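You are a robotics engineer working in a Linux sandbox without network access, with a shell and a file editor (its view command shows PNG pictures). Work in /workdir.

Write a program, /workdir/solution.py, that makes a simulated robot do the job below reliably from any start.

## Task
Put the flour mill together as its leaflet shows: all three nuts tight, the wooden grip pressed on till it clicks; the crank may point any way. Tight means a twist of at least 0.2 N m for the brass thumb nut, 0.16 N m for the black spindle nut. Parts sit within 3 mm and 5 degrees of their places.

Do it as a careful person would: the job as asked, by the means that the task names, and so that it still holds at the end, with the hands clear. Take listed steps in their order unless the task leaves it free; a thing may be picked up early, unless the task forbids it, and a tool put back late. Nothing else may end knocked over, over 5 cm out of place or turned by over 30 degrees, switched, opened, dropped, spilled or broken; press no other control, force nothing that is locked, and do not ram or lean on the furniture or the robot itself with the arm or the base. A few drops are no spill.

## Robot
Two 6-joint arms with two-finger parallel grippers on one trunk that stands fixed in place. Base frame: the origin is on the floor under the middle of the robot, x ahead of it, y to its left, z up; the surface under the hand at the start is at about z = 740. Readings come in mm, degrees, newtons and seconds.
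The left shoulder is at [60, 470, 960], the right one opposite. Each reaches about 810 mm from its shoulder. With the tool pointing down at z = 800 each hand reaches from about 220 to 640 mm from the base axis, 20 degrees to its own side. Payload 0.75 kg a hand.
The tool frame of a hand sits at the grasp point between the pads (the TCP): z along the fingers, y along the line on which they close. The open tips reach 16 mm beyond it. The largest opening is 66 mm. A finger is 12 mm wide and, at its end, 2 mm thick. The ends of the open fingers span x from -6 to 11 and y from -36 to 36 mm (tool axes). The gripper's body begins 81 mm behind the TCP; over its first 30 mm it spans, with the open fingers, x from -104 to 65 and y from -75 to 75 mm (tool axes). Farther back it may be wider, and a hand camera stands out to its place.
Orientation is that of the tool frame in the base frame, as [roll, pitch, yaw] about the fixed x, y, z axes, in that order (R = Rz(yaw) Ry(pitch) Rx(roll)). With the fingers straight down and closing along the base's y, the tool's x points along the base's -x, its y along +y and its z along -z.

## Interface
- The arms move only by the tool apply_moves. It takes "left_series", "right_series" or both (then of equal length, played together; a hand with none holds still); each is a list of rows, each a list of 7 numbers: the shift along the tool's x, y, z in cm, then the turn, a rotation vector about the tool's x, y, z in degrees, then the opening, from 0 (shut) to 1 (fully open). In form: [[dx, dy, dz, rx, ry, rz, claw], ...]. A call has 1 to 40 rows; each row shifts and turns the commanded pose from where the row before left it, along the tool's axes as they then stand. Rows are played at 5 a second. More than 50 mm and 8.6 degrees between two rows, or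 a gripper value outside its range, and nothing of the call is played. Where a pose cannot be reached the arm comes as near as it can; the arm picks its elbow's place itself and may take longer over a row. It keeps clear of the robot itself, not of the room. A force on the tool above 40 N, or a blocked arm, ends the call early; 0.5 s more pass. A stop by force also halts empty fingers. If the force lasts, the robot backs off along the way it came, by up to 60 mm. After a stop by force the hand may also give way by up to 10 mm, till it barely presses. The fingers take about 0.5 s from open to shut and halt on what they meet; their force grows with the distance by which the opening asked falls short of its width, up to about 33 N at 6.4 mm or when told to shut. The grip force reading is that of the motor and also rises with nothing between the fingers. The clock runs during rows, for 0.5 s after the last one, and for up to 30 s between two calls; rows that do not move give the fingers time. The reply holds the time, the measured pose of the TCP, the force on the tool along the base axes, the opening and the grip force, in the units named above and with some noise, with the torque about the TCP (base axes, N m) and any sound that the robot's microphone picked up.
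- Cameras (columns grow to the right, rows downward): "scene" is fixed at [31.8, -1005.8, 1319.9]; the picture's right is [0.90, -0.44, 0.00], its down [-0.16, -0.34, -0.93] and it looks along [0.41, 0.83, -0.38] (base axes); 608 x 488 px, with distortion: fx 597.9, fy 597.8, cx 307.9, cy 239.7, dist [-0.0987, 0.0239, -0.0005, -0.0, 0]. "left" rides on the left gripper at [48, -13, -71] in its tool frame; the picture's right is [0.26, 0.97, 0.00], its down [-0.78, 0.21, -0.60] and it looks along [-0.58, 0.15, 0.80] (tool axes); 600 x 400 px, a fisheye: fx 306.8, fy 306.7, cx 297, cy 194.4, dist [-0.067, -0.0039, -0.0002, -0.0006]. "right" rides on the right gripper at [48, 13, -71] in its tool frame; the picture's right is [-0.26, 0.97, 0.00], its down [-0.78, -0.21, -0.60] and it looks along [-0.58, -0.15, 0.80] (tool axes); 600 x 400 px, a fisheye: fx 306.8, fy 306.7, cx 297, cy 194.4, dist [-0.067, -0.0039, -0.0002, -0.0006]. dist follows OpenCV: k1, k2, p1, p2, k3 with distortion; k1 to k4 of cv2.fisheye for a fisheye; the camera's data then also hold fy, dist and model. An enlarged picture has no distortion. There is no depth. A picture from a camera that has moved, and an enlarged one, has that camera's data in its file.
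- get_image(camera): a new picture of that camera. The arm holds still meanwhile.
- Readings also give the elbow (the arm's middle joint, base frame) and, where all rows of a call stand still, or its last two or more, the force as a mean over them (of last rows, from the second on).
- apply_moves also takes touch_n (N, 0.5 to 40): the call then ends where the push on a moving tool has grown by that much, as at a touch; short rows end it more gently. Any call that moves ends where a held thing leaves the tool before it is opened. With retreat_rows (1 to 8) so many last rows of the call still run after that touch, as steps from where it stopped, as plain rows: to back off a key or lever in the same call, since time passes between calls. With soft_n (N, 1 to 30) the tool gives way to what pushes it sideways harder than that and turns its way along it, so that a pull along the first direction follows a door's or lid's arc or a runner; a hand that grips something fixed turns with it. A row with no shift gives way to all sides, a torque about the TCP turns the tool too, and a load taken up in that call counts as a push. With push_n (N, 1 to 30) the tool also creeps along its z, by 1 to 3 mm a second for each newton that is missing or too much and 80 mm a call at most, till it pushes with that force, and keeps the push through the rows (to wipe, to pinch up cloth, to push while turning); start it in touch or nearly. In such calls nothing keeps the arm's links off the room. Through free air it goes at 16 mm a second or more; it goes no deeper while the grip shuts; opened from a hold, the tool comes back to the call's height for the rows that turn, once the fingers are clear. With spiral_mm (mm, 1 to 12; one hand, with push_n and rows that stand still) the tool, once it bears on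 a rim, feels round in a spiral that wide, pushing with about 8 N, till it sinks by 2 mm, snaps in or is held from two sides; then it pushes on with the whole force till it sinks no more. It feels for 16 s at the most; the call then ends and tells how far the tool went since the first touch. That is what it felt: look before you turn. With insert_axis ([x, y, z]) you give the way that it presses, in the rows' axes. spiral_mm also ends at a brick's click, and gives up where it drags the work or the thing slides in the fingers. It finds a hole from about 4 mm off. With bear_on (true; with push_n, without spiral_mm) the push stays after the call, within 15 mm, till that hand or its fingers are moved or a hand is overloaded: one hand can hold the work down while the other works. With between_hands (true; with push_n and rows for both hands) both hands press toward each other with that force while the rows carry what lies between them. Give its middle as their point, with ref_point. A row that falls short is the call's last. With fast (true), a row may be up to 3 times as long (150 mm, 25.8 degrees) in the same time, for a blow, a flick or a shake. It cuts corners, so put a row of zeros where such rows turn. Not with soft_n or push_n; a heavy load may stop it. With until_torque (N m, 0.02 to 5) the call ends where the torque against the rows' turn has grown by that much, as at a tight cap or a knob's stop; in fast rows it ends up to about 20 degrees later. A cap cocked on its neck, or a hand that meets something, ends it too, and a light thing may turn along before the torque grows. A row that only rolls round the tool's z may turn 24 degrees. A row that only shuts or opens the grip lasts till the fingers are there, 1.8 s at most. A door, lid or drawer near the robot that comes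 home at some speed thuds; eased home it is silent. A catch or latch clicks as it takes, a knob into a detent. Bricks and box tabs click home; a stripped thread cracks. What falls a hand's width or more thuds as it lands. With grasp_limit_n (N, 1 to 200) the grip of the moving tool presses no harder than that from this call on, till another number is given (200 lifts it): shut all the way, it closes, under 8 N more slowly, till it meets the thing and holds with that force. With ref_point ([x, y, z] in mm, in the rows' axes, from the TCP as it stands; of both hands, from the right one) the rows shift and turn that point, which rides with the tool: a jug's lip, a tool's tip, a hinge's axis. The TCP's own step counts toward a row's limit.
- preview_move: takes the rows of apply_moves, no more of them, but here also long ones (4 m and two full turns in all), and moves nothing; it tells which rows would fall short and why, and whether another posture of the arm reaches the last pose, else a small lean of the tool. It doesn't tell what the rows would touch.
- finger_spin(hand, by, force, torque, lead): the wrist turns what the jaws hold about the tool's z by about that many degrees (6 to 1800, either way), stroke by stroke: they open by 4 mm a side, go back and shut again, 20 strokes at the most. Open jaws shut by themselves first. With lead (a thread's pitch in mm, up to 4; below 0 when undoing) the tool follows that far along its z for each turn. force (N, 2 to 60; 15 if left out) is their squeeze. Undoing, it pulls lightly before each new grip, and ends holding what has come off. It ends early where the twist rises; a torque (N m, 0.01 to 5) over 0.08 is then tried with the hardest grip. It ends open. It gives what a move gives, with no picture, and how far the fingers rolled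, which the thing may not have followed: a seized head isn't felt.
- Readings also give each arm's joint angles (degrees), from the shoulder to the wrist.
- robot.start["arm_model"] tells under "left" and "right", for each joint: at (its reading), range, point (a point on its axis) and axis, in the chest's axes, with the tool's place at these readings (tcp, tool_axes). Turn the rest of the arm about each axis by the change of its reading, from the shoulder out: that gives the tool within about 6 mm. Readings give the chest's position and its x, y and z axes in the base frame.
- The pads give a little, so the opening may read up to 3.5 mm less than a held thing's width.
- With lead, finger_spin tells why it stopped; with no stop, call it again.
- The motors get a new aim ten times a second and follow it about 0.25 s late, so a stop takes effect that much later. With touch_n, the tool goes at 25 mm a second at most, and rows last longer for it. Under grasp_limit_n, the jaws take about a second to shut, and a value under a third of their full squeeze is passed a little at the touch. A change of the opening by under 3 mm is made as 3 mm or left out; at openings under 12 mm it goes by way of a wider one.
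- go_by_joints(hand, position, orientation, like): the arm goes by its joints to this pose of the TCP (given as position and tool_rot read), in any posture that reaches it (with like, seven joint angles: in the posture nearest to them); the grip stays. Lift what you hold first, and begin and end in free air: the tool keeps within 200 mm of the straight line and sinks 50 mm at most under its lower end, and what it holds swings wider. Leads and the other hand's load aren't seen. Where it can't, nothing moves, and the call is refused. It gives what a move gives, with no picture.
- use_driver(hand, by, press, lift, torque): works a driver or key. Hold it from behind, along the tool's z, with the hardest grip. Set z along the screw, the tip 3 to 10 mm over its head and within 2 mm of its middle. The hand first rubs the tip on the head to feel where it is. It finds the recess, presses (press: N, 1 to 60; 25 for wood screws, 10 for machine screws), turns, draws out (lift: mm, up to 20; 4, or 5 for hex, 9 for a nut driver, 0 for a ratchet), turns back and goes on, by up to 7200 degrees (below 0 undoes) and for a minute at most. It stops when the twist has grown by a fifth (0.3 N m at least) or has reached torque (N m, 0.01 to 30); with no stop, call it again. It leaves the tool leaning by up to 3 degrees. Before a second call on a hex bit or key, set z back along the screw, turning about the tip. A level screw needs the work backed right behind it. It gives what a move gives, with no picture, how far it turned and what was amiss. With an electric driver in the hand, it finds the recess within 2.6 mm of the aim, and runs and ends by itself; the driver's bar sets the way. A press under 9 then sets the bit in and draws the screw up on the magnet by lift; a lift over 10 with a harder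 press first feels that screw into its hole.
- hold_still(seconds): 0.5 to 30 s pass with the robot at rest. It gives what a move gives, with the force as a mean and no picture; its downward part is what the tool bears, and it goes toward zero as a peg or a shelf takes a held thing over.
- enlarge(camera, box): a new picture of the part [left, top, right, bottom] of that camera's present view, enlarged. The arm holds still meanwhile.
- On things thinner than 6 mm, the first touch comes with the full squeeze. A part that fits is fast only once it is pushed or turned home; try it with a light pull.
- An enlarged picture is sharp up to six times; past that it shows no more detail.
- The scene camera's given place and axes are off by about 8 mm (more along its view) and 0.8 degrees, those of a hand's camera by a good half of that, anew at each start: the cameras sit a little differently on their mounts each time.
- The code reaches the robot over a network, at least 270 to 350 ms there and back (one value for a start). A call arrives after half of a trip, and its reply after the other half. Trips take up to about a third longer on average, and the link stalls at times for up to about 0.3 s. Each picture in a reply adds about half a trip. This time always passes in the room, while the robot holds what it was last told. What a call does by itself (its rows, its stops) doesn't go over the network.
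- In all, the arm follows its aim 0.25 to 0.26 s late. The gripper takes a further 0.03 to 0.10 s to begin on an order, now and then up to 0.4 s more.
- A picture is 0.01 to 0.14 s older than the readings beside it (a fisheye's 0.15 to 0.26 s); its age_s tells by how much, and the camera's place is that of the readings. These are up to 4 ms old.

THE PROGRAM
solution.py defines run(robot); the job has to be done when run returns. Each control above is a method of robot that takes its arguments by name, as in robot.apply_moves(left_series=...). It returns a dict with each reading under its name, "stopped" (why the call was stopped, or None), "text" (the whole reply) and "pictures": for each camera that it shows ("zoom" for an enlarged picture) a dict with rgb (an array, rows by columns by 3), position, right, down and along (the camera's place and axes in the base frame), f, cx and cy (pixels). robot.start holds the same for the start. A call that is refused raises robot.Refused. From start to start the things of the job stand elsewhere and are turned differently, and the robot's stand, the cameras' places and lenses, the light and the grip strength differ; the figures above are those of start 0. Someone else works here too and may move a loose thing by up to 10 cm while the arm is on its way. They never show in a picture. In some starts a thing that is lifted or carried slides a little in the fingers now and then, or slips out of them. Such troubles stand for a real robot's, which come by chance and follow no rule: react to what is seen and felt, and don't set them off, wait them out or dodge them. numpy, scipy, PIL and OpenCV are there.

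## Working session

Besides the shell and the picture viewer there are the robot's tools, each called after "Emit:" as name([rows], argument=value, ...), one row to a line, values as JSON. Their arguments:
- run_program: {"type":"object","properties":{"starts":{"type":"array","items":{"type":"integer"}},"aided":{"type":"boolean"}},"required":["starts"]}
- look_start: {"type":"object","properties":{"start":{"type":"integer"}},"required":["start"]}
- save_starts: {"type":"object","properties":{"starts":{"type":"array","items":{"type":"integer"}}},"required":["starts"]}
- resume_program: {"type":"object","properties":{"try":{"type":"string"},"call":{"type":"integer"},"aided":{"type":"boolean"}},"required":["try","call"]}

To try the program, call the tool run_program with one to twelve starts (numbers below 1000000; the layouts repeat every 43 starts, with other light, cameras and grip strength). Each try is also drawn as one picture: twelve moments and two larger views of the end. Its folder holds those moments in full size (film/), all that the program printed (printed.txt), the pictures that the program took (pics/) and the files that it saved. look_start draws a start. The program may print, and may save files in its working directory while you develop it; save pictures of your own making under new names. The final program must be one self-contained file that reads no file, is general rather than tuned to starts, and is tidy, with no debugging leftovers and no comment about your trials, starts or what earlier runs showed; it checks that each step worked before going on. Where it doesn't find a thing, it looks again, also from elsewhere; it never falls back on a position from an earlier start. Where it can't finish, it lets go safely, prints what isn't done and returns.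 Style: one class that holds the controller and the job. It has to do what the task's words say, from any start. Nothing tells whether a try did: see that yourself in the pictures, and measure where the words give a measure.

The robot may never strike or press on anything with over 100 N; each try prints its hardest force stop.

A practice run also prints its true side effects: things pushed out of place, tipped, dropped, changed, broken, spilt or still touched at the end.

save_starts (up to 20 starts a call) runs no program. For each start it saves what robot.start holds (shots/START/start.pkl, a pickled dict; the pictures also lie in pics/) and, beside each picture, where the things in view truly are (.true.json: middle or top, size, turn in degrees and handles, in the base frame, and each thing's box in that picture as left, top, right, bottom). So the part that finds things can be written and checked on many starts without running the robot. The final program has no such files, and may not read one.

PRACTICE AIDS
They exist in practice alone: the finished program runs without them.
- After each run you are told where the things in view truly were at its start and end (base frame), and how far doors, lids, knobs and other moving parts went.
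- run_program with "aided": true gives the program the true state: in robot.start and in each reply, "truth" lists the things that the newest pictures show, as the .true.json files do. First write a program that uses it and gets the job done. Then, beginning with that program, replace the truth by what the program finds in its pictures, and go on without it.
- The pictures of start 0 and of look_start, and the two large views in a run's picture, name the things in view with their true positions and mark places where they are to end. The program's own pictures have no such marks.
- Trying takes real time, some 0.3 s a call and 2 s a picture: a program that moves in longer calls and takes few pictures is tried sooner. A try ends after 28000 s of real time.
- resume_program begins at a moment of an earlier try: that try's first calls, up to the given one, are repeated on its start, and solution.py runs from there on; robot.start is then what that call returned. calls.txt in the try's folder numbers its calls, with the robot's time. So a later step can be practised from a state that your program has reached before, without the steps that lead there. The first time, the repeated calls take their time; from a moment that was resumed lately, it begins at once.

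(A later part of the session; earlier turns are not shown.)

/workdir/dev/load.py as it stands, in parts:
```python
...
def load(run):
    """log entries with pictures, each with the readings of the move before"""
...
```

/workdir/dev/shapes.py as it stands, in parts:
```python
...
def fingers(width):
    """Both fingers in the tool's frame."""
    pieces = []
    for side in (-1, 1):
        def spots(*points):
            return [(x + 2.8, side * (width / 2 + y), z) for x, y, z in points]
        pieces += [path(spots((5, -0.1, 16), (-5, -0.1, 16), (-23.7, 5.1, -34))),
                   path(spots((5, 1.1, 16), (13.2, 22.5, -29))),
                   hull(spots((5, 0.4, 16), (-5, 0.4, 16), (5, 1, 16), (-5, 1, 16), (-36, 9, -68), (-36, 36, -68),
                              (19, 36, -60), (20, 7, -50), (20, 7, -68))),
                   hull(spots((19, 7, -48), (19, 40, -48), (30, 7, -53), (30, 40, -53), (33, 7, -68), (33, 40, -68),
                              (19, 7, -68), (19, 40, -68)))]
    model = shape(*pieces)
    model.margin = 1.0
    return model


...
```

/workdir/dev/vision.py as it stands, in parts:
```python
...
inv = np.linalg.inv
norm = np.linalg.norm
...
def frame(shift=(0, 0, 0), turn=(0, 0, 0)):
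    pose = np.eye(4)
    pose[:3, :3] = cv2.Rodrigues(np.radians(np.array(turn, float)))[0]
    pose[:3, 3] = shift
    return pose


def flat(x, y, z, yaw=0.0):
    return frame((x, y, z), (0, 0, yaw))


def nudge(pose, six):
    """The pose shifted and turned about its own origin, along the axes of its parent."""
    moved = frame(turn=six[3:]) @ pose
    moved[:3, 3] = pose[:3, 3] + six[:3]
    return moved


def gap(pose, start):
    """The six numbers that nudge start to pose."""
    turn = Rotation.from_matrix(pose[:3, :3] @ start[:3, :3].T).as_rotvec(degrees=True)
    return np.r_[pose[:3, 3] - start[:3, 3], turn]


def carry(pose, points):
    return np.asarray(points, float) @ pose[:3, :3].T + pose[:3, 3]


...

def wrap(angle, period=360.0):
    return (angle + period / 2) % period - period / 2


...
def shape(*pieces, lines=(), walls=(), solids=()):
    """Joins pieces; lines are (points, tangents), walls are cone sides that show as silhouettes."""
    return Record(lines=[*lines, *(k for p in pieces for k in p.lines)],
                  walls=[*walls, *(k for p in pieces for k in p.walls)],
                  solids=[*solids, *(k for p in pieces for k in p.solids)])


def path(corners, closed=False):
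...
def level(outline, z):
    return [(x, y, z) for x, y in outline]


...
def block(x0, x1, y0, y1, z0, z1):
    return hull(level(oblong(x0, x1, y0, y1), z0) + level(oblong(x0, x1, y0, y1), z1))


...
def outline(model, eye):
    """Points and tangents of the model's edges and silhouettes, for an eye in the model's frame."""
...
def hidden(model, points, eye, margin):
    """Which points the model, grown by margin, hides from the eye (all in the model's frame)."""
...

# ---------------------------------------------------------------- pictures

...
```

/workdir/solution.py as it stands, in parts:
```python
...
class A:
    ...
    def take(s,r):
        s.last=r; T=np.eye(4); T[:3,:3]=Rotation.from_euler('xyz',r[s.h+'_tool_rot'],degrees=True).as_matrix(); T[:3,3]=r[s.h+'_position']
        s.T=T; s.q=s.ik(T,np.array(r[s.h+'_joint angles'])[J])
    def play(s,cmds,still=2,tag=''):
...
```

```bash
cd /workdir; mkdir -p src; cp dev/vision.py dev/vision_old.py; python3 - <<'E'
s=open('dev/vision.py').read()
head=s[:s.index('# ---------------------------------------------------------------- pictures')]
open('src/a_geometry.py','w').write(head)
E
cat >> src/a_geometry.py <<'E'
def distance(model, points):
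    """A lower bound on how far each point lies outside the model's solids (below 0 inside)."""
    least = np.full(len(points), np.inf)
    for solid in model.solids:
        if solid.planes is None:
            radius, z = norm(points[:, :2] - solid.at, axis=1), points[:, 2]
            away = np.max([radius - np.interp(z, solid.outer[:, 1], solid.outer[:, 0]),
                           z - solid.outer[-1, 1], solid.outer[0, 1] - z], 0)
        else:
            away = (points @ solid.planes[:, :3].T + solid.planes[:, 3]).max(1)
        least = np.minimum(least, away)
    return least


def skeleton(model):
    """Points a few millimetres apart on the model's edges and sides."""
    return np.vstack([outline(model, 1e4 * eye)[0][::6] for eye in (X, Y)])


E
cat > src/c_pictures.py <<'E'
# ---------------------------------------------------------------- pictures

def camera_pose(picture):
    pose = np.eye(4)
    pose[:3, :3] = Rotation.from_matrix(np.c_[picture["right"], picture["down"], picture["along"]]).as_matrix()
    pose[:3, 3] = picture["position"]
    return pose


def make_view(picture, camera):
    return Record(camera=camera, rgb=np.asarray(picture["rgb"], np.float32), blurred={}, grains={},
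                  f=np.array([picture["f"], picture.get("fy", picture["f"])], np.float32),
                  centre=np.array([picture["cx"], picture["cy"]], np.float32),
                  model=picture.get("model"), dist=np.array(picture.get("dist", ()), np.float32))


def project(view, points):
    """Pixels of points given in the camera's frame."""
    x, y, z = points[..., 0], points[..., 1], points[..., 2]
    if view.model == "fisheye":
        off = np.hypot(x, y) + 1e-6
        angle = np.arctan2(off, z)
        scale = angle / off * (1 + angle ** 2 * np.polyval(view.dist[::-1], angle ** 2))
    else:
        scale = 1 / np.maximum(z, 1e-2)
        if view.model:
            square = np.minimum((x * x + y * y) * scale * scale, 1)
            scale = scale * (1 + square * (view.dist[0] + square * view.dist[1]))
    return points[..., :2] * scale[..., None] * view.f + view.centre


def inside(view, pixels, border):
    height, width = view.rgb.shape[:2]
    u, v = pixels[..., 0], pixels[..., 1]
    within = (u > border) & (v > border) & (u < width - 1 - border) & (v < height - 1 - border)
    if view.model == "fisheye":
        within &= np.hypot(u - view.centre[0], v - view.centre[1]) < 0.95 * view.f[0]
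    return within


def read(image, pixels):
    pixels = pixels.astype(np.float32).reshape(len(pixels), -1, 2)
    return cv2.remap(image, pixels, None, cv2.INTER_LINEAR, borderMode=cv2.BORDER_REPLICATE)


def normals(view, pose, points, tangents):
    pixels = project(view, carry(pose, points))
    along = project(view, carry(pose, points + 0.5 * tangents)) - pixels
    step = norm(along, axis=-1)
    return pixels, along[..., ::-1] * [1, -1] / (step[..., None] + 1e-9), step


def visible(view, model, pose, others, spacing=4.0):
    """Edge samples in plain sight; others are (shape, pose, margin), all poses in the camera's frame."""
    points, tangents = outline(model, inv(pose)[:3, 3])
    pixels, _, step = normals(view, pose, points, tangents)
    step = np.where(inside(view, pixels, 4) & (carry(pose, points)[:, 2] > 5), np.minimum(step, spacing), 0)
    keep = np.diff(np.floor(np.cumsum(step) / spacing), prepend=0) > 0
    points, tangents = points[keep], tangents[keep]
    for other, place, margin in [(model, pose, -0.3), *others]:
        into = inv(place)
        keep = ~hidden(other, carry(into @ pose, points), into[:3, 3], margin)
        points, tangents = points[keep], tangents[keep]
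    return points, tangents


def blurred(view, blur):
    if blur not in view.blurred:
        view.blurred[blur] = cv2.GaussianBlur(view.rgb, (0, 0), blur)
    return view.blurred[blur]


def grain(view, blur):
    """Edge directions as (cos, sin) of the double angle, near unit length on any clear edge."""
    if blur not in view.grains:
        image = np.log(blurred(view, blur) + 25)
        dx, dy = (cv2.Sobel(image, -1, *order, scale=blur / 8) for order in ((1, 0), (0, 1)))
        xx, yy, xy = (dx * dx).sum(-1), (dy * dy).sum(-1), (dx * dy).sum(-1)
        view.grains[blur] = np.dstack([xx - yy, 2 * xy]) / (xx + yy + 0.035 ** 2)[..., None]
    return view.grains[blur]


def agreement(view, poses, points, tangents, blur):
    """For each of many poses, how well the picture's edges run along the samples (1 at best)."""
    field, scores = grain(view, blur), []
    points, ahead = points.astype(np.float32), (points + tangents).astype(np.float32)
    for first in range(0, len(poses), 1000):
        batch = np.asarray(poses[first:first + 1000], np.float32)
        turn, shift = batch[:, :3, :3].transpose(0, 2, 1), batch[:, None, :3, 3]
        pixels = project(view, points @ turn + shift)
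        along = project(view, ahead @ turn + shift) - pixels
        seen = read(field, pixels)
        u, v = along[..., 0], along[..., 1]
        score = (seen[..., 0] * (v * v - u * u) - 2 * seen[..., 1] * u * v) / (u * u + v * v + 1e-9)
        scores.append((score * inside(view, pixels, 1)).mean(1))
    return np.concatenate(scores)


def nearest_edges(view, pixels, normal, reach):
    """Offsets along the normals to the likeliest edge within reach, and how clear each is (0 to 1)."""
    blur = max(1, round(reach / 5))
    across = np.arange(-reach - blur, reach + blur + 0.01, blur / 2)
    grid = (pixels[:, None, None] + across[:, None, None] * normal[:, None, None]
            + np.arange(-3, 4, 1.5)[:, None] * (normal[:, ::-1] * [1, -1])[:, None, None])
    profile = read(blurred(view, blur), grid).reshape(len(pixels), len(across), -1, 3).mean(2)
    slope = norm(profile[:, 2:] - profile[:, :-2], axis=-1)
    clear = slope / (slope + 1.5 + 0.02 * profile[:, 1:-1].mean(-1))
    peak = (slope[:, 1:-1] >= slope[:, :-2]) & (slope[:, 1:-1] > slope[:, 2:])
    merit = peak * clear[:, 1:-1] ** 2 * np.exp(-0.5 * (across[2:-2] / reach * 1.2) ** 2)
    row, best = np.arange(len(pixels)), merit.argmax(1) + 1
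    before, top, after = slope[row, best - 1], slope[row, best], slope[row, best + 1]
    between = (0.5 * (before - after) / (before - 2 * top + after - 1e-9)).clip(-1, 1)
    return across[best + 1] + between * blur / 2, np.where(merit.max(1) > 0, clear[row, best], 0)


def slopes(view, pose, points, tangents):
    """The samples' pixels and normals, and how far a nudge of the pose moves each along its normal."""
    pixels, normal, _ = normals(view, pose, points, tangents)
    spots = carry(pose, points)
    pull = np.array([((project(view, spots + 0.1 * axis) - pixels) * normal).sum(-1) for axis in np.eye(3)]).T / 0.1
    return pixels, normal, np.c_[pull, np.radians(np.cross(spots - pose[:3, 3], pull))]


def peaks(scores, places, count, apart):
    """Indices of the best scores whose places lie some way apart."""
    order, found = np.argsort(-scores)[:3000], []
    while len(order) and len(found) < count:
        found.append(order[0])
        order = order[norm(places[order] - places[order[0]], axis=1) > apart]
    return found


def align(view, model, pose, others, covariance):
    """Fits a shape to the picture's edges, round a pose in the camera's frame whose nudge has this covariance.

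    The nudge is basis @ unknowns, where the unknowns had unit variance and now have the covariance given back.
    """
    points, tangents = visible(view, model, pose, others)
    if len(points) < 12:
        return None
    basis = np.linalg.cholesky(covariance + np.diag([0.03] * 3 + [0.01] * 3) ** 2)
    effects = slopes(view, pose, points, tangents)[2] @ basis
    powers, axes = np.linalg.eigh(effects.T @ effects / len(points))
    basis, spans = basis @ axes, np.sqrt(np.maximum(powers, 1e-9))
    for blur in (1.5, 2, 3, 4, 6, 8, 12):
        halves = np.floor(3 * spans / blur + 0.3)
        if np.prod(2 * halves + 1) < 4000:
            break
    grid = np.stack(np.meshgrid(*(np.arange(-half, half + 1) for half in halves)), -1).reshape(-1, 6) * blur / spans
    grid = grid[norm(grid, axis=1) < 4]
    few = slice(None, None, len(points) // 100 + 1)
    scores = agreement(view, nudges(pose, grid @ basis.T), points[few], tangents[few], blur) - 0.006 * (grid ** 2).sum(1)
    fits = [refine(view, model, pose, others, basis, grid[k], 2 * blur) for k in peaks(scores, grid * spans, 3, 2.2 * blur)]
    return max(fits, key=lambda fit: fit.score - 0.006 * fit.unknowns @ fit.unknowns)


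def refine(view, model, pose, others, basis, unknowns, reach):
    scale = view.f[0] / norm(pose[:3, 3])
    finest, noise = max(2.0, 0.55 * scale), np.hypot(0.5, 0.12 * scale)
    for number, reach in enumerate(np.geomspace(max(reach, 1.5 * finest), finest, 5)):
        placed = nudge(pose, basis @ unknowns)
        if number in (0, 3):
            points, tangents = visible(view, model, placed, others)
        if len(points) < 12:
            return Record(score=0.0, count=0, unknowns=unknowns, basis=basis, covariance=np.eye(6), pose=placed)
        pixels, normal, rows = slopes(view, placed, points, tangents)
        offsets, clear = nearest_edges(view, pixels, normal, reach)
        rows, change = rows @ basis, np.zeros(6)
        for width in np.array([0.7, 0.5, 0.4, 0.4]) * reach:
            weights = (clear / noise / (1 + ((offsets - rows @ change) / width) ** 2)) ** 2 / max(1, len(points) / 80)
            information = np.eye(6) + rows.T @ (weights[:, None] * rows)
            change = np.linalg.solve(information, rows.T @ (weights * offsets) - unknowns)
        unknowns = unknowns + change
    placed = nudge(pose, basis @ unknowns)
    score = agreement(view, [placed], points, tangents, 1.5 if scale < 4 else 2)[0]
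    return Record(score=score, count=len(points), unknowns=unknowns, basis=basis, covariance=inv(information), pose=placed)


E
python3 - <<'E'
s=open('/workdir/src/a_geometry.py').read()
s=s.replace('''def gap(pose, start):''','''def nudges(pose, sixes):
    moved = np.tile(pose, (len(sixes), 1, 1))
    moved[:, :3, :3] = Rotation.from_rotvec(sixes[:, 3:], degrees=True).as_matrix() @ pose[:3, :3]
    moved[:, :3, 3] += sixes[:, :3]
    return moved


def gap(pose, start):''')
s=s.replace('''def wrap(angle''','''def bearing(vector):
    return np.degrees(np.arctan2(vector[1], vector[0]))


def pointing(position, yaw, tilt=0.0):
    """A tool pose with the fingers down, tipped forward by tilt; the camera trails and looks toward yaw."""
    return flat(*position, yaw) @ frame(turn=(0, 180 - tilt, 0))


def lever(axes, origin):
    """Takes a nudge along these axes and about this origin to a twist about the base's origin."""
    return np.block([[axes, np.radians(np.cross(origin, axes.T).T)], [np.zeros((3, 3)), axes]])


def wrap(angle''')
open('/workdir/src/a_geometry.py','w').write(s)
E
cat > src/d_arms.py <<'E'
# ---------------------------------------------------------------- the arms' kinematics

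MOTORS = [0, 1, 3, 4, 5, 6]
SAG = np.array([0, -1.05, -0.45, 0, 0, 0])          # aim less angle of a joint in the middle of its play
PLAY = np.array([0.1, 0.72, 0.3, 0.12, 0.15, 0.15])  # friction holds a joint this far to either side
REACH = 594                                          # from the shoulder to the wrist
WRIST = 200                                          # from the wrist to the TCP
FLAWS = np.array([1, 1, 1, 2.5, 2.5, 2.5, 4, 4, 3, 1, 2, 10, 10] + [0.6] * 3 + [0.12] * 3)
DRIFT = slice(13, 19)


def reading(reply, hand):
    pose = frame(reply[hand + "_position"])
    pose[:3, :3] = Rotation.from_euler("xyz", reply[hand + "_tool_rot"], degrees=True).as_matrix()
    return pose


def make_arm(start, hand):
    model, chest, tool = start["arm_model"][hand], frame(start["chest position"]), np.eye(4)
    chest[:3, :3] = np.transpose(start["chest axes"])
    tool[:3, :3], tool[:3, 3] = Rotation.from_matrix(np.transpose(model["tool_axes"])).as_matrix(), model["tcp"]
    axes = np.array(model["axis"])[MOTORS] @ chest[:3, :3].T
    pivots, rest = carry(chest, np.array(model["point"])[MOTORS]), np.array(model["at"])[MOTORS]
    return Record(rest=rest, pivots=pivots, axes=axes / norm(axes, axis=1)[:, None], tool=chest @ tool,
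                  shoulder=pivots[1], mount=inv(reading(start, hand)) @ camera_pose(start["pictures"][hand]),
                  joints=rest, read=reading(start, hand), slack=np.zeros(6), strain=np.zeros(6),
                  flaws=np.zeros(len(FLAWS)), opening=66.0, width=66.0, held=None)


def forward(arm, joints):
    """The tool's pose as the motors read it, and how each of the arm's flaws nudges it.

    The flaws are the joints' offsets (so the first six columns are the Jacobian), a shift of the arm's foot,
    the give of four joints under weight, and a drift that stands for the rest.
    """
    pose, pivots, axes = np.eye(4), [], []
    for pivot, axis, angle in zip(arm.pivots, arm.axes, joints - arm.rest):
        pivots.append(carry(pose, pivot))
        axes.append(pose[:3, :3] @ axis)
        turn = frame(turn=axis * angle)
        turn[:3, 3] = pivot - turn[:3, :3] @ pivot
        pose = pose @ turn
    pose, pivots, axes = pose @ arm.tool, np.array(pivots), np.array(axes)
    jacobian = np.vstack([np.radians(np.cross(axes, pose[:3, 3] - pivots)).T, axes.T])
    loads = np.cross(axes, carry(pose, -0.6 * WRIST * Z) - pivots)[:, 2] / 1000
    return pose, np.c_[jacobian, np.eye(6, 3), (jacobian * loads)[:, 1:5], np.eye(6)]


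def inverse(arm, goal, joints, flaws):
    for _ in range(20):
        pose, effects = forward(arm, joints)
        step = np.linalg.lstsq(effects[:, :6], gap(goal, nudge(pose, effects @ flaws)), rcond=1e-3)[0]
        joints = joints + step * min(1, 15 / (abs(step).max() + 1e-9))
        if abs(step).max() < 0.005:
            break
    return joints


def overreach(arm, pose):
    """How far the wrist lies beyond the arm's reach, measured level."""
    offset = carry(pose, -WRIST * Z) - arm.shoulder
    return norm(offset[:2]) - np.sqrt(max(REACH ** 2 - offset[2] ** 2, 0))


def outward(arm, pose):
    return bearing(pose[:3, 3] - arm.shoulder)


def facing(pose):
    """The yaw of a tool pose, as pointing takes it."""
    return bearing(pose[:3, 1]) - 90


E
sed -e '1,3d' dev/shapes.py > src/b_shapes.py; python3 - <<'E'
s=open('/workdir/src/b_shapes.py').read()
s=s.replace('''    model = shape(*pieces)
    model.margin = 1.0
    return model
''','''    return shape(*pieces)
''')
open('/workdir/src/b_shapes.py','w').write(s+'\n\n')
E
head -20 src/b_shapes.py
```

```text
def fingers(width):
    """Both fingers in the tool's frame."""
    pieces = []
    for side in (-1, 1):
        def spots(*points):
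            return [(x + 2.8, side * (width / 2 + y), z) for x, y, z in points]
        pieces += [path(spots((5, -0.1, 16), (-5, -0.1, 16), (-23.7, 5.1, -34))),
                   path(spots((5, 1.1, 16), (13.2, 22.5, -29))),
                   hull(spots((5, 0.4, 16), (-5, 0.4, 16), (5, 1, 16), (-5, 1, 16), (-36, 9, -68), (-36, 36, -68),
                              (19, 36, -60), (20, 7, -50), (20, 7, -68))),
                   hull(spots((19, 7, -48), (19, 40, -48), (30, 7, -53), (30, 40, -53), (33, 7, -68), (33, 40, -68),
                              (19, 7, -68), (19, 40, -68)))]
    return shape(*pieces)


def rod(radius, y, top):
    return turned([(radius, 56), (radius, top - 1.5), (radius - 1, top)], rings=[(radius - 1, top), (radius, 56)], at=(0, y))


def nut(radius, collar, shoulder, height, bore):
```

```bash
cd /workdir; cat > src/e_core.py <<'E'
class Setback(Exception):
    """A step did not work out."""


class MillAssembler:
    """Keeps a Kalman filter over arms, cameras and parts, and puts the mill together by it."""

    def __init__(self, robot):
        self.robot, self.reply = robot, robot.start
        self.items, self.covariance = {}, np.zeros((0, 0))
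        self.arms = {hand: make_arm(robot.start, hand) for hand in HANDS}
        self.enter("scene camera", None, camera_pose(robot.start["pictures"]["scene"]), [8] * 3 + [0.7] * 3)
        for hand, arm in self.arms.items():
            self.enter(hand, None, None, FLAWS)
            self.enter(hand + " camera", hand, arm.mount, [4.5] * 3 + [0.4] * 3)
            self.enter(hand + " fingers", hand, np.eye(4), [0.2] * 3 + [0.1] * 3)
        self.note(robot.start)

    # ------------------------------------------------------------ what is where

    def enter(self, name, parent, pose, spread):
        """Starts afresh what is known of an item: its pose on its parent and the deviations of that."""
        if name in self.items:
            slots = self.items[name].slots
        else:
            slots = len(self.covariance) + np.arange(len(spread))
            self.covariance = np.pad(self.covariance, (0, len(spread)))
        self.items[name] = Record(parent=parent, pose=pose, slots=slots, lost=False)
        self.covariance[slots] = self.covariance[:, slots] = 0
        self.loosen(name, spread)

    def loosen(self, name, spread):
        slots = self.items[name].slots
        self.covariance[slots, slots] += np.square(spread)

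    def locate(self, name):
        """An item's pose in the base frame, and the twist that each unknown of the filter gives it."""
        item, twist = self.items[name], np.zeros((6, len(self.covariance)))
        if name in HANDS:
            arm = self.arms[name]
            pose = nudge(arm.read, arm.effects @ arm.flaws)
            twist[:, item.slots] = lever(np.eye(3), pose[:3, 3]) @ arm.effects
            return pose, twist
        parent, twist = self.locate(item.parent) if item.parent else (np.eye(4), twist)
        pose = parent @ item.pose
        twist[:, item.slots] += lever(parent[:3, :3], pose[:3, 3])
        return pose, twist

    def pose(self, name):
        return self.locate(name)[0]

    def parts(self):
        return [name for name in PARTS if name in self.items and not self.items[name].lost]

    def model(self, name):
        if name in PARTS:
            return SHAPES[PARTS[name].kind]
        return fingers(round(self.arms[self.items[name].parent].width, 1))

    # ------------------------------------------------------------ seeing

    def shoot(self, camera, points=None, least=150):
        """A new picture, enlarged round these points of the base frame if any are given."""
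        if points is None:
            picture = self.robot.get_image(camera=camera)["pictures"][camera]
        else:
            whole = make_view(self.robot.start["pictures"][camera], camera)
            size = np.array(whole.rgb.shape[1::-1])
            pixels = project(whole, carry(inv(self.pose(camera + " camera")), points)).clip(0, size)
            half = np.clip((np.ptp(pixels, axis=0).max() + 30) / 2, least / 2, size[1] / 2)
            middle = ((pixels.min(0) + pixels.max(0)) / 2).clip(half, size - half)
            box = [int(edge) for edge in (*(middle - half), *(middle + half))]
            picture = self.robot.enlarge(camera=camera, box=box)["pictures"]["zoom"]
        if camera in HANDS:
            self.track(camera, camera_pose(picture) @ inv(self.arms[camera].mount))
        return make_view(picture, camera + " camera")

    def screens(self, view, but):
        """All that may hide something in a view, as (shape, pose in the camera's frame, margin)."""
        into = inv(self.pose(view.camera))
        things = [(self.model(name), into @ self.pose(name), -0.3) for name in self.parts() if name != but]
        for hand in HANDS:
            if but != hand + " fingers":
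                things.append((self.model(hand + " fingers"), into @ self.pose(hand), 1.0))
            if view.camera != hand + " camera":
                things.append((PALM, into @ self.pose(hand), 0.0))
        return things

    def match(self, view, name, least=0.3):
        """Fits one item to a picture and, if its edges are there, learns from it. Gives the score, or None if hidden."""
        (camera, camera_twist), (pose, twist) = self.locate(view.camera), self.locate(name)
        effects = inv(lever(camera[:3, :3], pose[:3, 3])) @ (twist - camera_twist)
        shared = self.covariance @ effects.T
        fit = align(view, self.model(name), inv(camera) @ pose, self.screens(view, name), effects @ shared)
        if fit and fit.score >= least:
            gain = shared @ inv(fit.basis).T
            self.covariance -= gain @ (np.eye(6) - fit.covariance) @ gain.T
            change = gain @ fit.unknowns
            for key, item in self.items.items():
                if key in HANDS:
                    self.arms[key].flaws += change[item.slots]
                else:
                    item.pose = nudge(item.pose, change[item.slots])
        return fit and fit.score

    # ------------------------------------------------------------ moving

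    def track(self, hand, read):
        arm, drift = self.arms[hand], self.items[hand].slots[DRIFT]
        moved = gap(read, arm.read)
        kept = np.exp(-norm(moved[:3]) / 150 - norm(moved[3:]) / 40 - 0.005)
        arm.flaws[DRIFT] *= kept
        self.covariance[drift] *= kept
        self.covariance[:, drift] *= kept
        self.covariance[drift, drift] += (1 - kept ** 2) * FLAWS[DRIFT] ** 2
        arm.read, arm.joints = read, inverse(arm, read, arm.joints, 0 * FLAWS)
        arm.effects = forward(arm, arm.joints)[1]

    def note(self, reply):
        self.reply = reply
        for hand, arm in self.arms.items():
            arm.joints, arm.width = np.array(reply[hand + "_joint angles"])[MOTORS], reply[hand + "_width"]
            self.track(hand, reading(reply, hand))

    def play(self, paths, rest=1, contact=False, **options):
        """Leads each hand through its poses, a row each, with the play of the joints taken up beforehand.

        In contact, what an arm falls short by is kept as its strain; the next move in free air lets that go.
        """
        series, plans = {}, {}
        for hand, poses in paths.items():
            arm = self.arms[hand]
            joints, slack, rows = arm.joints, arm.slack, []
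            aim = joints + slack + arm.strain
            for number, pose in enumerate(poses, 1):
                ahead = inverse(arm, pose, joints, arm.flaws)
                joints, slack = ahead, np.clip(slack + 5 * (ahead - joints), -PLAY, PLAY)
                former, aim = aim, joints + slack + arm.strain * (1 if contact else 1 - number / len(poses))
                rows.append(gap(inv(forward(arm, former + SAG)[0]) @ forward(arm, aim + SAG)[0], np.eye(4)))
            series[hand], plans[hand] = np.array(rows), (arm.joints, aim, slack)
        pieces = np.ceil(np.max([np.maximum(norm(rows[:, :3], axis=1) / 48, norm(rows[:, 3:], axis=1) / 8.4)
                                 for rows in series.values()], 0)).astype(int).clip(1)
        series = {hand: np.vstack([np.repeat(rows / pieces[:, None], pieces, 0), np.zeros((rest, 6))]) / [10, 10, 10, 1, 1, 1]
                  for hand, rows in series.items()}
        for first in range(0, pieces.sum() + rest, 40):
            self.note(self.robot.apply_moves(**options, **{
                hand + "_series": [[*row, self.arms[hand].opening / 66] for row in rows[first:first + 40].tolist()]
                for hand, rows in series.items()}))
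            upset = self.reply["stopped"] or "out of reach" in self.reply["text"]
            if upset:
                break
        for hand, (before, aim, slack) in plans.items():
            arm = self.arms[hand]
            lag = 0 * aim if upset else aim - arm.joints
            sliding = (abs(slack) == PLAY) & (abs(arm.joints - before) > 0.3) & (not upset)
            arm.slack = np.where(sliding, slack, lag.clip(-PLAY, PLAY))
            arm.strain = (lag - arm.slack) * contact
        return not upset

    def route(self, hand, waypoints, pace=30.0):
        """Poses a row apart through the waypoints, easing in and out; the wrist rolls the way that it can."""
        arm, corners = self.arms[hand], [self.pose(hand), *waypoints]
        yaws = [outward(arm, pose) + wrap(facing(pose) - outward(arm, pose)) for pose in corners]
        tips = [flat(0, 0, 0, -yaw)[:3, :3] @ pose[:3, :3] for pose, yaw in zip(corners, yaws)]
        table = np.c_[[pose[:3, 3] for pose in corners], yaws,
                      Rotation.from_matrix(np.array(tips) @ tips[0].T).as_rotvec(degrees=True)]
        steps = np.diff(table, axis=0)
        marks = np.cumsum([0, *np.maximum(norm(steps[:, :3], axis=1) / pace, norm(steps[:, 3:], axis=1) / 6.5) + 1e-6])
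        share = np.linspace(0, 1, int(1.25 * marks[-1]) + 3)[1:]
        poses = []
        for mark in marks[-1] * (share - 0.5 * np.sin(2 * np.pi * share) / (2 * np.pi) * min(1, 5 / (marks[-1] + 3))):
            row = [np.interp(mark, marks, column) for column in table.T]
            pose = flat(*row[:4]) @ frame(turn=row[4:])
            pose[:3, :3] = pose[:3, :3] @ tips[0]
            inward = (arm.shoulder - carry(pose, -WRIST * Z)) * [1, 1, 0]
            pose[:3, 3] += inward / norm(inward) * max(overreach(arm, pose) - 4, 0)
            poses.append(pose)
        return poses

    def move(self, goals, pace=30.0, **options):
        paths = {hand: self.route(hand, waypoints, pace) for hand, waypoints in goals.items()}
        count = max(map(len, paths.values()))
        return self.play({hand: [poses[int(np.ceil((k + 1) * len(poses) / count)) - 1] for k in range(count)]
                          for hand, poses in paths.items()}, **options)

E
cat > src/z_dev.py <<'E'


# ================================================================ DEV ONLY
import pickle, time, os, traceback
np.set_printoptions(precision=2, suppress=True, linewidth=220)
LOG = open("log.txt", "w")
def say(*a):
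    print(*a, file=LOG); LOG.flush()


class Tap:
    def __init__(s, robot):
        s.robot, s.start, s.Refused, s.calls = robot, robot.start, robot.Refused, []
        s.keep("start", {}, robot.start)
    def keep(s, name, kw, r):
        d = {k: v for k, v in r.items() if k != "pictures"}
        d["pictures"] = {c: {k: v for k, v in p.items() if k != "rgb"} for c, p in r.get("pictures", {}).items()}
        s.calls.append((name, kw, d))
    def __getattr__(s, name):
        def call(**kw):
            r = getattr(s.robot, name)(**kw); s.keep(name, kw, r)
            notes = [l for l in r["text"].split("\n") if l and not l.startswith(("left_", "right_", "t:", "chest", "truth"))]
            if name not in ("get_image", "enlarge") and (notes or r["stopped"]): say("   #%d" % (len(s.calls) - 1), name, r["stopped"], " | ".join(notes)[:400])
            return r
        return call


class Dev(MillAssembler):
    def __init__(s, robot):
        s.views, s.fits, s.number = [], [], 0
        super().__init__(robot)
    def shoot(s, camera, *a, **k):
        v = super().shoot(camera, *a, **k); s.number += 1; v.number = s.number
        v.canvas = v.rgb.astype("u1").copy(); v.call = len(s.robot.calls) - 1
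        s.views.append(v); s.flush(3)
        return v
    def flush(s, keep):
        while len(s.views) > keep:
            v = s.views.pop(0); cv2.imwrite("v%03d.jpg" % v.number, v.canvas[..., ::-1], [cv2.IMWRITE_JPEG_QUALITY, 88])
    def match(s, view, name, *a, **k):
        before = inv(s.pose(view.camera)) @ s.pose(name); t = time.process_time()
        global align
        real, got = align, []
        def spy(*args):
            got.append((args, real(*args))); return got[0][1]
        align = spy
        try: score = super().match(view, name, *a, **k)
        finally: align = real
        args, fit = got[0]
        if fit:
            after = inv(s.pose(view.camera)) @ s.pose(name); took = not np.allclose(after, before); R = s.pose(view.camera)[:3, :3]; g = gap(fit.pose, before)
            say("   v%03d %-5s %-13s %s %.2f n%4d u%.1f" % (view.number, view.camera[:5], name, "ok " if took else "REJ", fit.score, fit.count, norm(fit.unknowns)), np.r_[R @ g[:3], R @ g[3:]].round(1), "%.1fs" % (time.process_time() - t))
            P, T = visible(view, args[1], fit.pose, args[3], 5)
            for u, v in project(view, carry(fit.pose, P)).round().astype(int): view.canvas[v:v + 2, u] = (0, 255, 0) if took else (255, 0, 255)
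            s.fits.append(dict(view=view.number, camera=view.camera, name=name, before=before, pose=fit.pose, cov=args[4], score=fit.score, took=took,
                               world={n: inv(s.pose(view.camera)) @ s.pose(n) for n in [*s.parts(), *HANDS]}, widths={h: a.width for h, a in s.arms.items()}, cam=s.pose(view.camera)))
        else: say("   v%03d %-5s %-13s hidden" % (view.number, view.camera[:5], name))
        return score
    def close(s):
        s.flush(0); pickle.dump((s.robot.calls, s.fits), open("tap.pkl", "wb"))
        for h, a in s.arms.items(): say(h, "flaws", a.flaws, "mount", gap(s.items[h + " camera"].pose, a.mount))
        say("cpu", time.process_time())


def traced(name):
    inner = getattr(MillAssembler, name)
    def outer(s, *a, **k):
        say("> %s #%d t%.0f" % (name, len(s.robot.calls) - 1, s.reply["t"]), *[x for x in a if isinstance(x, (str, int, float))])
        try: return inner(s, *a, **k)
        except Setback as e:
            say("! Setback in", name, e); raise
    setattr(Dev, name, outer)
for _n in ("survey", "fetch_mill", "drag", "pick", "place", "find", "tighten", "press", "verify", "assemble", "release", "inspect"):
    if hasattr(MillAssembler, _n): traced(_n)


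def run(robot):
    job = Dev(Tap(robot))
    try: experiment(job)
    except Exception: say(traceback.format_exc()); print(traceback.format_exc()[-600:])
    finally: job.close()
E
cat > src/b_parts.py <<'E'
HANDS = ("left", "right")
PALM = shape(block(-104, 65, -75, 75, -111, -81), block(-45, 45, -45, 45, -220, -111))
PARTS = {name: Record(kind=name.rstrip(" 12")) for name in ["body","drawer","grey stone","bush","shaft","beige stone","casing","hopper","pillar 1","pillar 2","bridge","thumb nut 1","thumb nut 2","crank","spindle nut","grip"]}


E
cat > src/x_exp.py <<'E'
def experiment(s):
    s.move({h: [pointing((330, g * 300, 1010), -g * 10, -12)] for h, g in zip(HANDS, (1, -1))})
    for h, g in zip(HANDS, (1, -1)):
        v = s.shoot(h); s.match(v, h + " fingers")
        v = s.shoot(h, carry(s.pose(h), [(0, -50, 16), (0, 50, 16), (0, 0, -20)])); s.match(v, h + " fingers")
        s.shoot(h, [(x, g * y, 750) for x in (400, 720) for y in (110, 420)])
    s.move({h: [pointing((320, g * 170, 1010), -g * 35, -5)] for h, g in zip(HANDS, (1, -1))})
    for h, g in zip(HANDS, (1, -1)):
        v = s.shoot(h); s.match(v, h + " fingers")
        s.shoot(h, [(x, y, z) for x in (450, 650) for y in (-100, 120) for z in (740, 900)])
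    s.shoot("scene", [(x, y, 760) for x in (400, 700) for y in (-350, 400)])
E
cat > build.sh <<'E'
#!/bin/bash
# ./build.sh dev|final
cd /workdir
cat src/a_geometry.py src/b_shapes.py src/b_parts.py src/c_pictures.py src/d_arms.py src/e_core.py $(ls src/f_*.py 2>/dev/null) > dev/sol.py
if [ "$1" = final ]; then cat dev/sol.py src/y_run.py > solution.py; else cat dev/sol.py src/z_dev.py src/x_exp.py > solution.py; fi
python3 -c "import ast;ast.parse(open('/workdir/solution.py').read())"
E
chmod +x build.sh; ./build.sh dev
cat > dev/fake.py <<'E'
"""smoke test with a blind ideal robot"""
import sys,pickle,os,runpy,numpy as np
sys.path.insert(0,'/workdir/dev')
import sol
class Fake:
    class Refused(Exception): pass
    def __init__(s):
        s.start=pickle.load(open('/workdir/shots/1/start.pkl','rb')); s.arms={h:sol.make_arm(s.start,h) for h in sol.HANDS}; s.cmd={h:a.read for h,a in s.arms.items()}; s.w={h:66 for h in s.arms}
    def apply_moves(s,**k):
        for h in s.arms:
            rows=k.get(h+'_series',[]); assert len(rows)<=40
            for r in rows:
                assert np.linalg.norm(r[:3])<=5 and np.linalg.norm(r[3:6])<=8.6,r
                s.cmd[h]=s.cmd[h]@sol.frame(np.array(r[:3])*10,r[3:6]); a=s.arms[h]; a.joints=sol.inverse(a,s.cmd[h],a.joints,0*sol.FLAWS); s.w[h]=r[6]*66
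        r=dict(s.start,text='',stopped=None)
        for h in s.arms:
            r[h+'_position']=s.cmd[h][:3,3]; r[h+'_tool_rot']=sol.Rotation.from_matrix(s.cmd[h][:3,:3]).as_euler('xyz',degrees=True); r[h+'_joint angles']=np.insert(s.arms[h].joints,2,0); r[h+'_width']=s.w[h]
            print(h,r[h+'_position'].round(1),r[h+'_joint angles'].round(1),len(k.get(h+'_series',[])))
        return r
    def get_image(s,camera,box=None):
        p=dict(s.start['pictures'][camera])
        if camera!='scene':
            T=s.cmd[camera]@s.arms[camera].mount; p.update(position=T[:3,3],right=T[:3,0],down=T[:3,1],along=T[:3,2])
        print(camera,box)
        return dict(pictures={'zoom' if box else camera:p},text='',stopped=None)
    enlarge=get_image
os.makedirs('/tmp/fake',exist_ok=True); os.chdir('/tmp/fake')
runpy.run_path('/workdir/solution.py')['run'](Fake()); print(open('log.txt').read()[-3000:])
E
python3 dev/fake.py
```

```text
left [ 329.9  301.6 1012.6] [30.   0.   0.  99.8  3.2 90.9 19.7] 11
right [ 328.7 -302.2 1013.6] [29.8 -0.2  0.  99.9  3.4 91.2 19.5] 11
left None
left [139, 41, 436, 337]
left [111, 99, 386, 373]
right None
right [150, 13, 448, 310]
right [202, 98, 477, 373]
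left [ 321.3  166.7 1009.2] [48.5 11.6  0.  84.8  1.5 88.4 13.1] 8
right [ 320.9 -166.9 1007.9] [48.5 11.7  0.  85.   1.6 88.3 13.1] 8
left None
left [103, 142, 361, 400]
right None
right [241, 144, 497, 400]
scene [40, 6, 522, 488]
   v001 left  left fingers  ok  0.90 n 161 u2.4 [ 2.8  0.2 -1.5 -0.8  0.3 -0.2] 0.1s
   v002 left  left fingers  ok  0.89 n 161 u0.9 [-0.   0.   0.1 -0.1  0.  -0.1] 0.0s
   v004 right right fingers ok  0.95 n 161 u1.9 [-5.  -2.2 -3.4 -0.  -0.4 -0.2] 0.1s
   v005 right right fingers ok  0.95 n 161 u0.4 [-0. -0.  0. -0. -0. -0.] 0.0s
   v007 left  left fingers  ok  0.89 n 161 u0.5 [ 0.  0.  0. -0.  0. -0.] 0.0s
   v009 right right fingers ok  0.95 n 161 u0.2 [-0. -0.  0.  0. -0. -0.] 0.0s
left flaws [0. 0. 0. 0. 0. 0. 0. 0. 0. 0. 0. 0. 0. 0. 0. 0. 0. 0. 0.] mount [ 2.95 -2.3  -0.58 -0.94 -0.13 -0.51]
right flaws [0. 0. 0. 0. 0. 0. 0. 0. 0. 0. 0. 0. 0. 0. 0. 0. 0. 0. 0.] mount [-4.98  0.94 -4.77 -0.09  0.43 -0.23]
cpu 0.91770481
```

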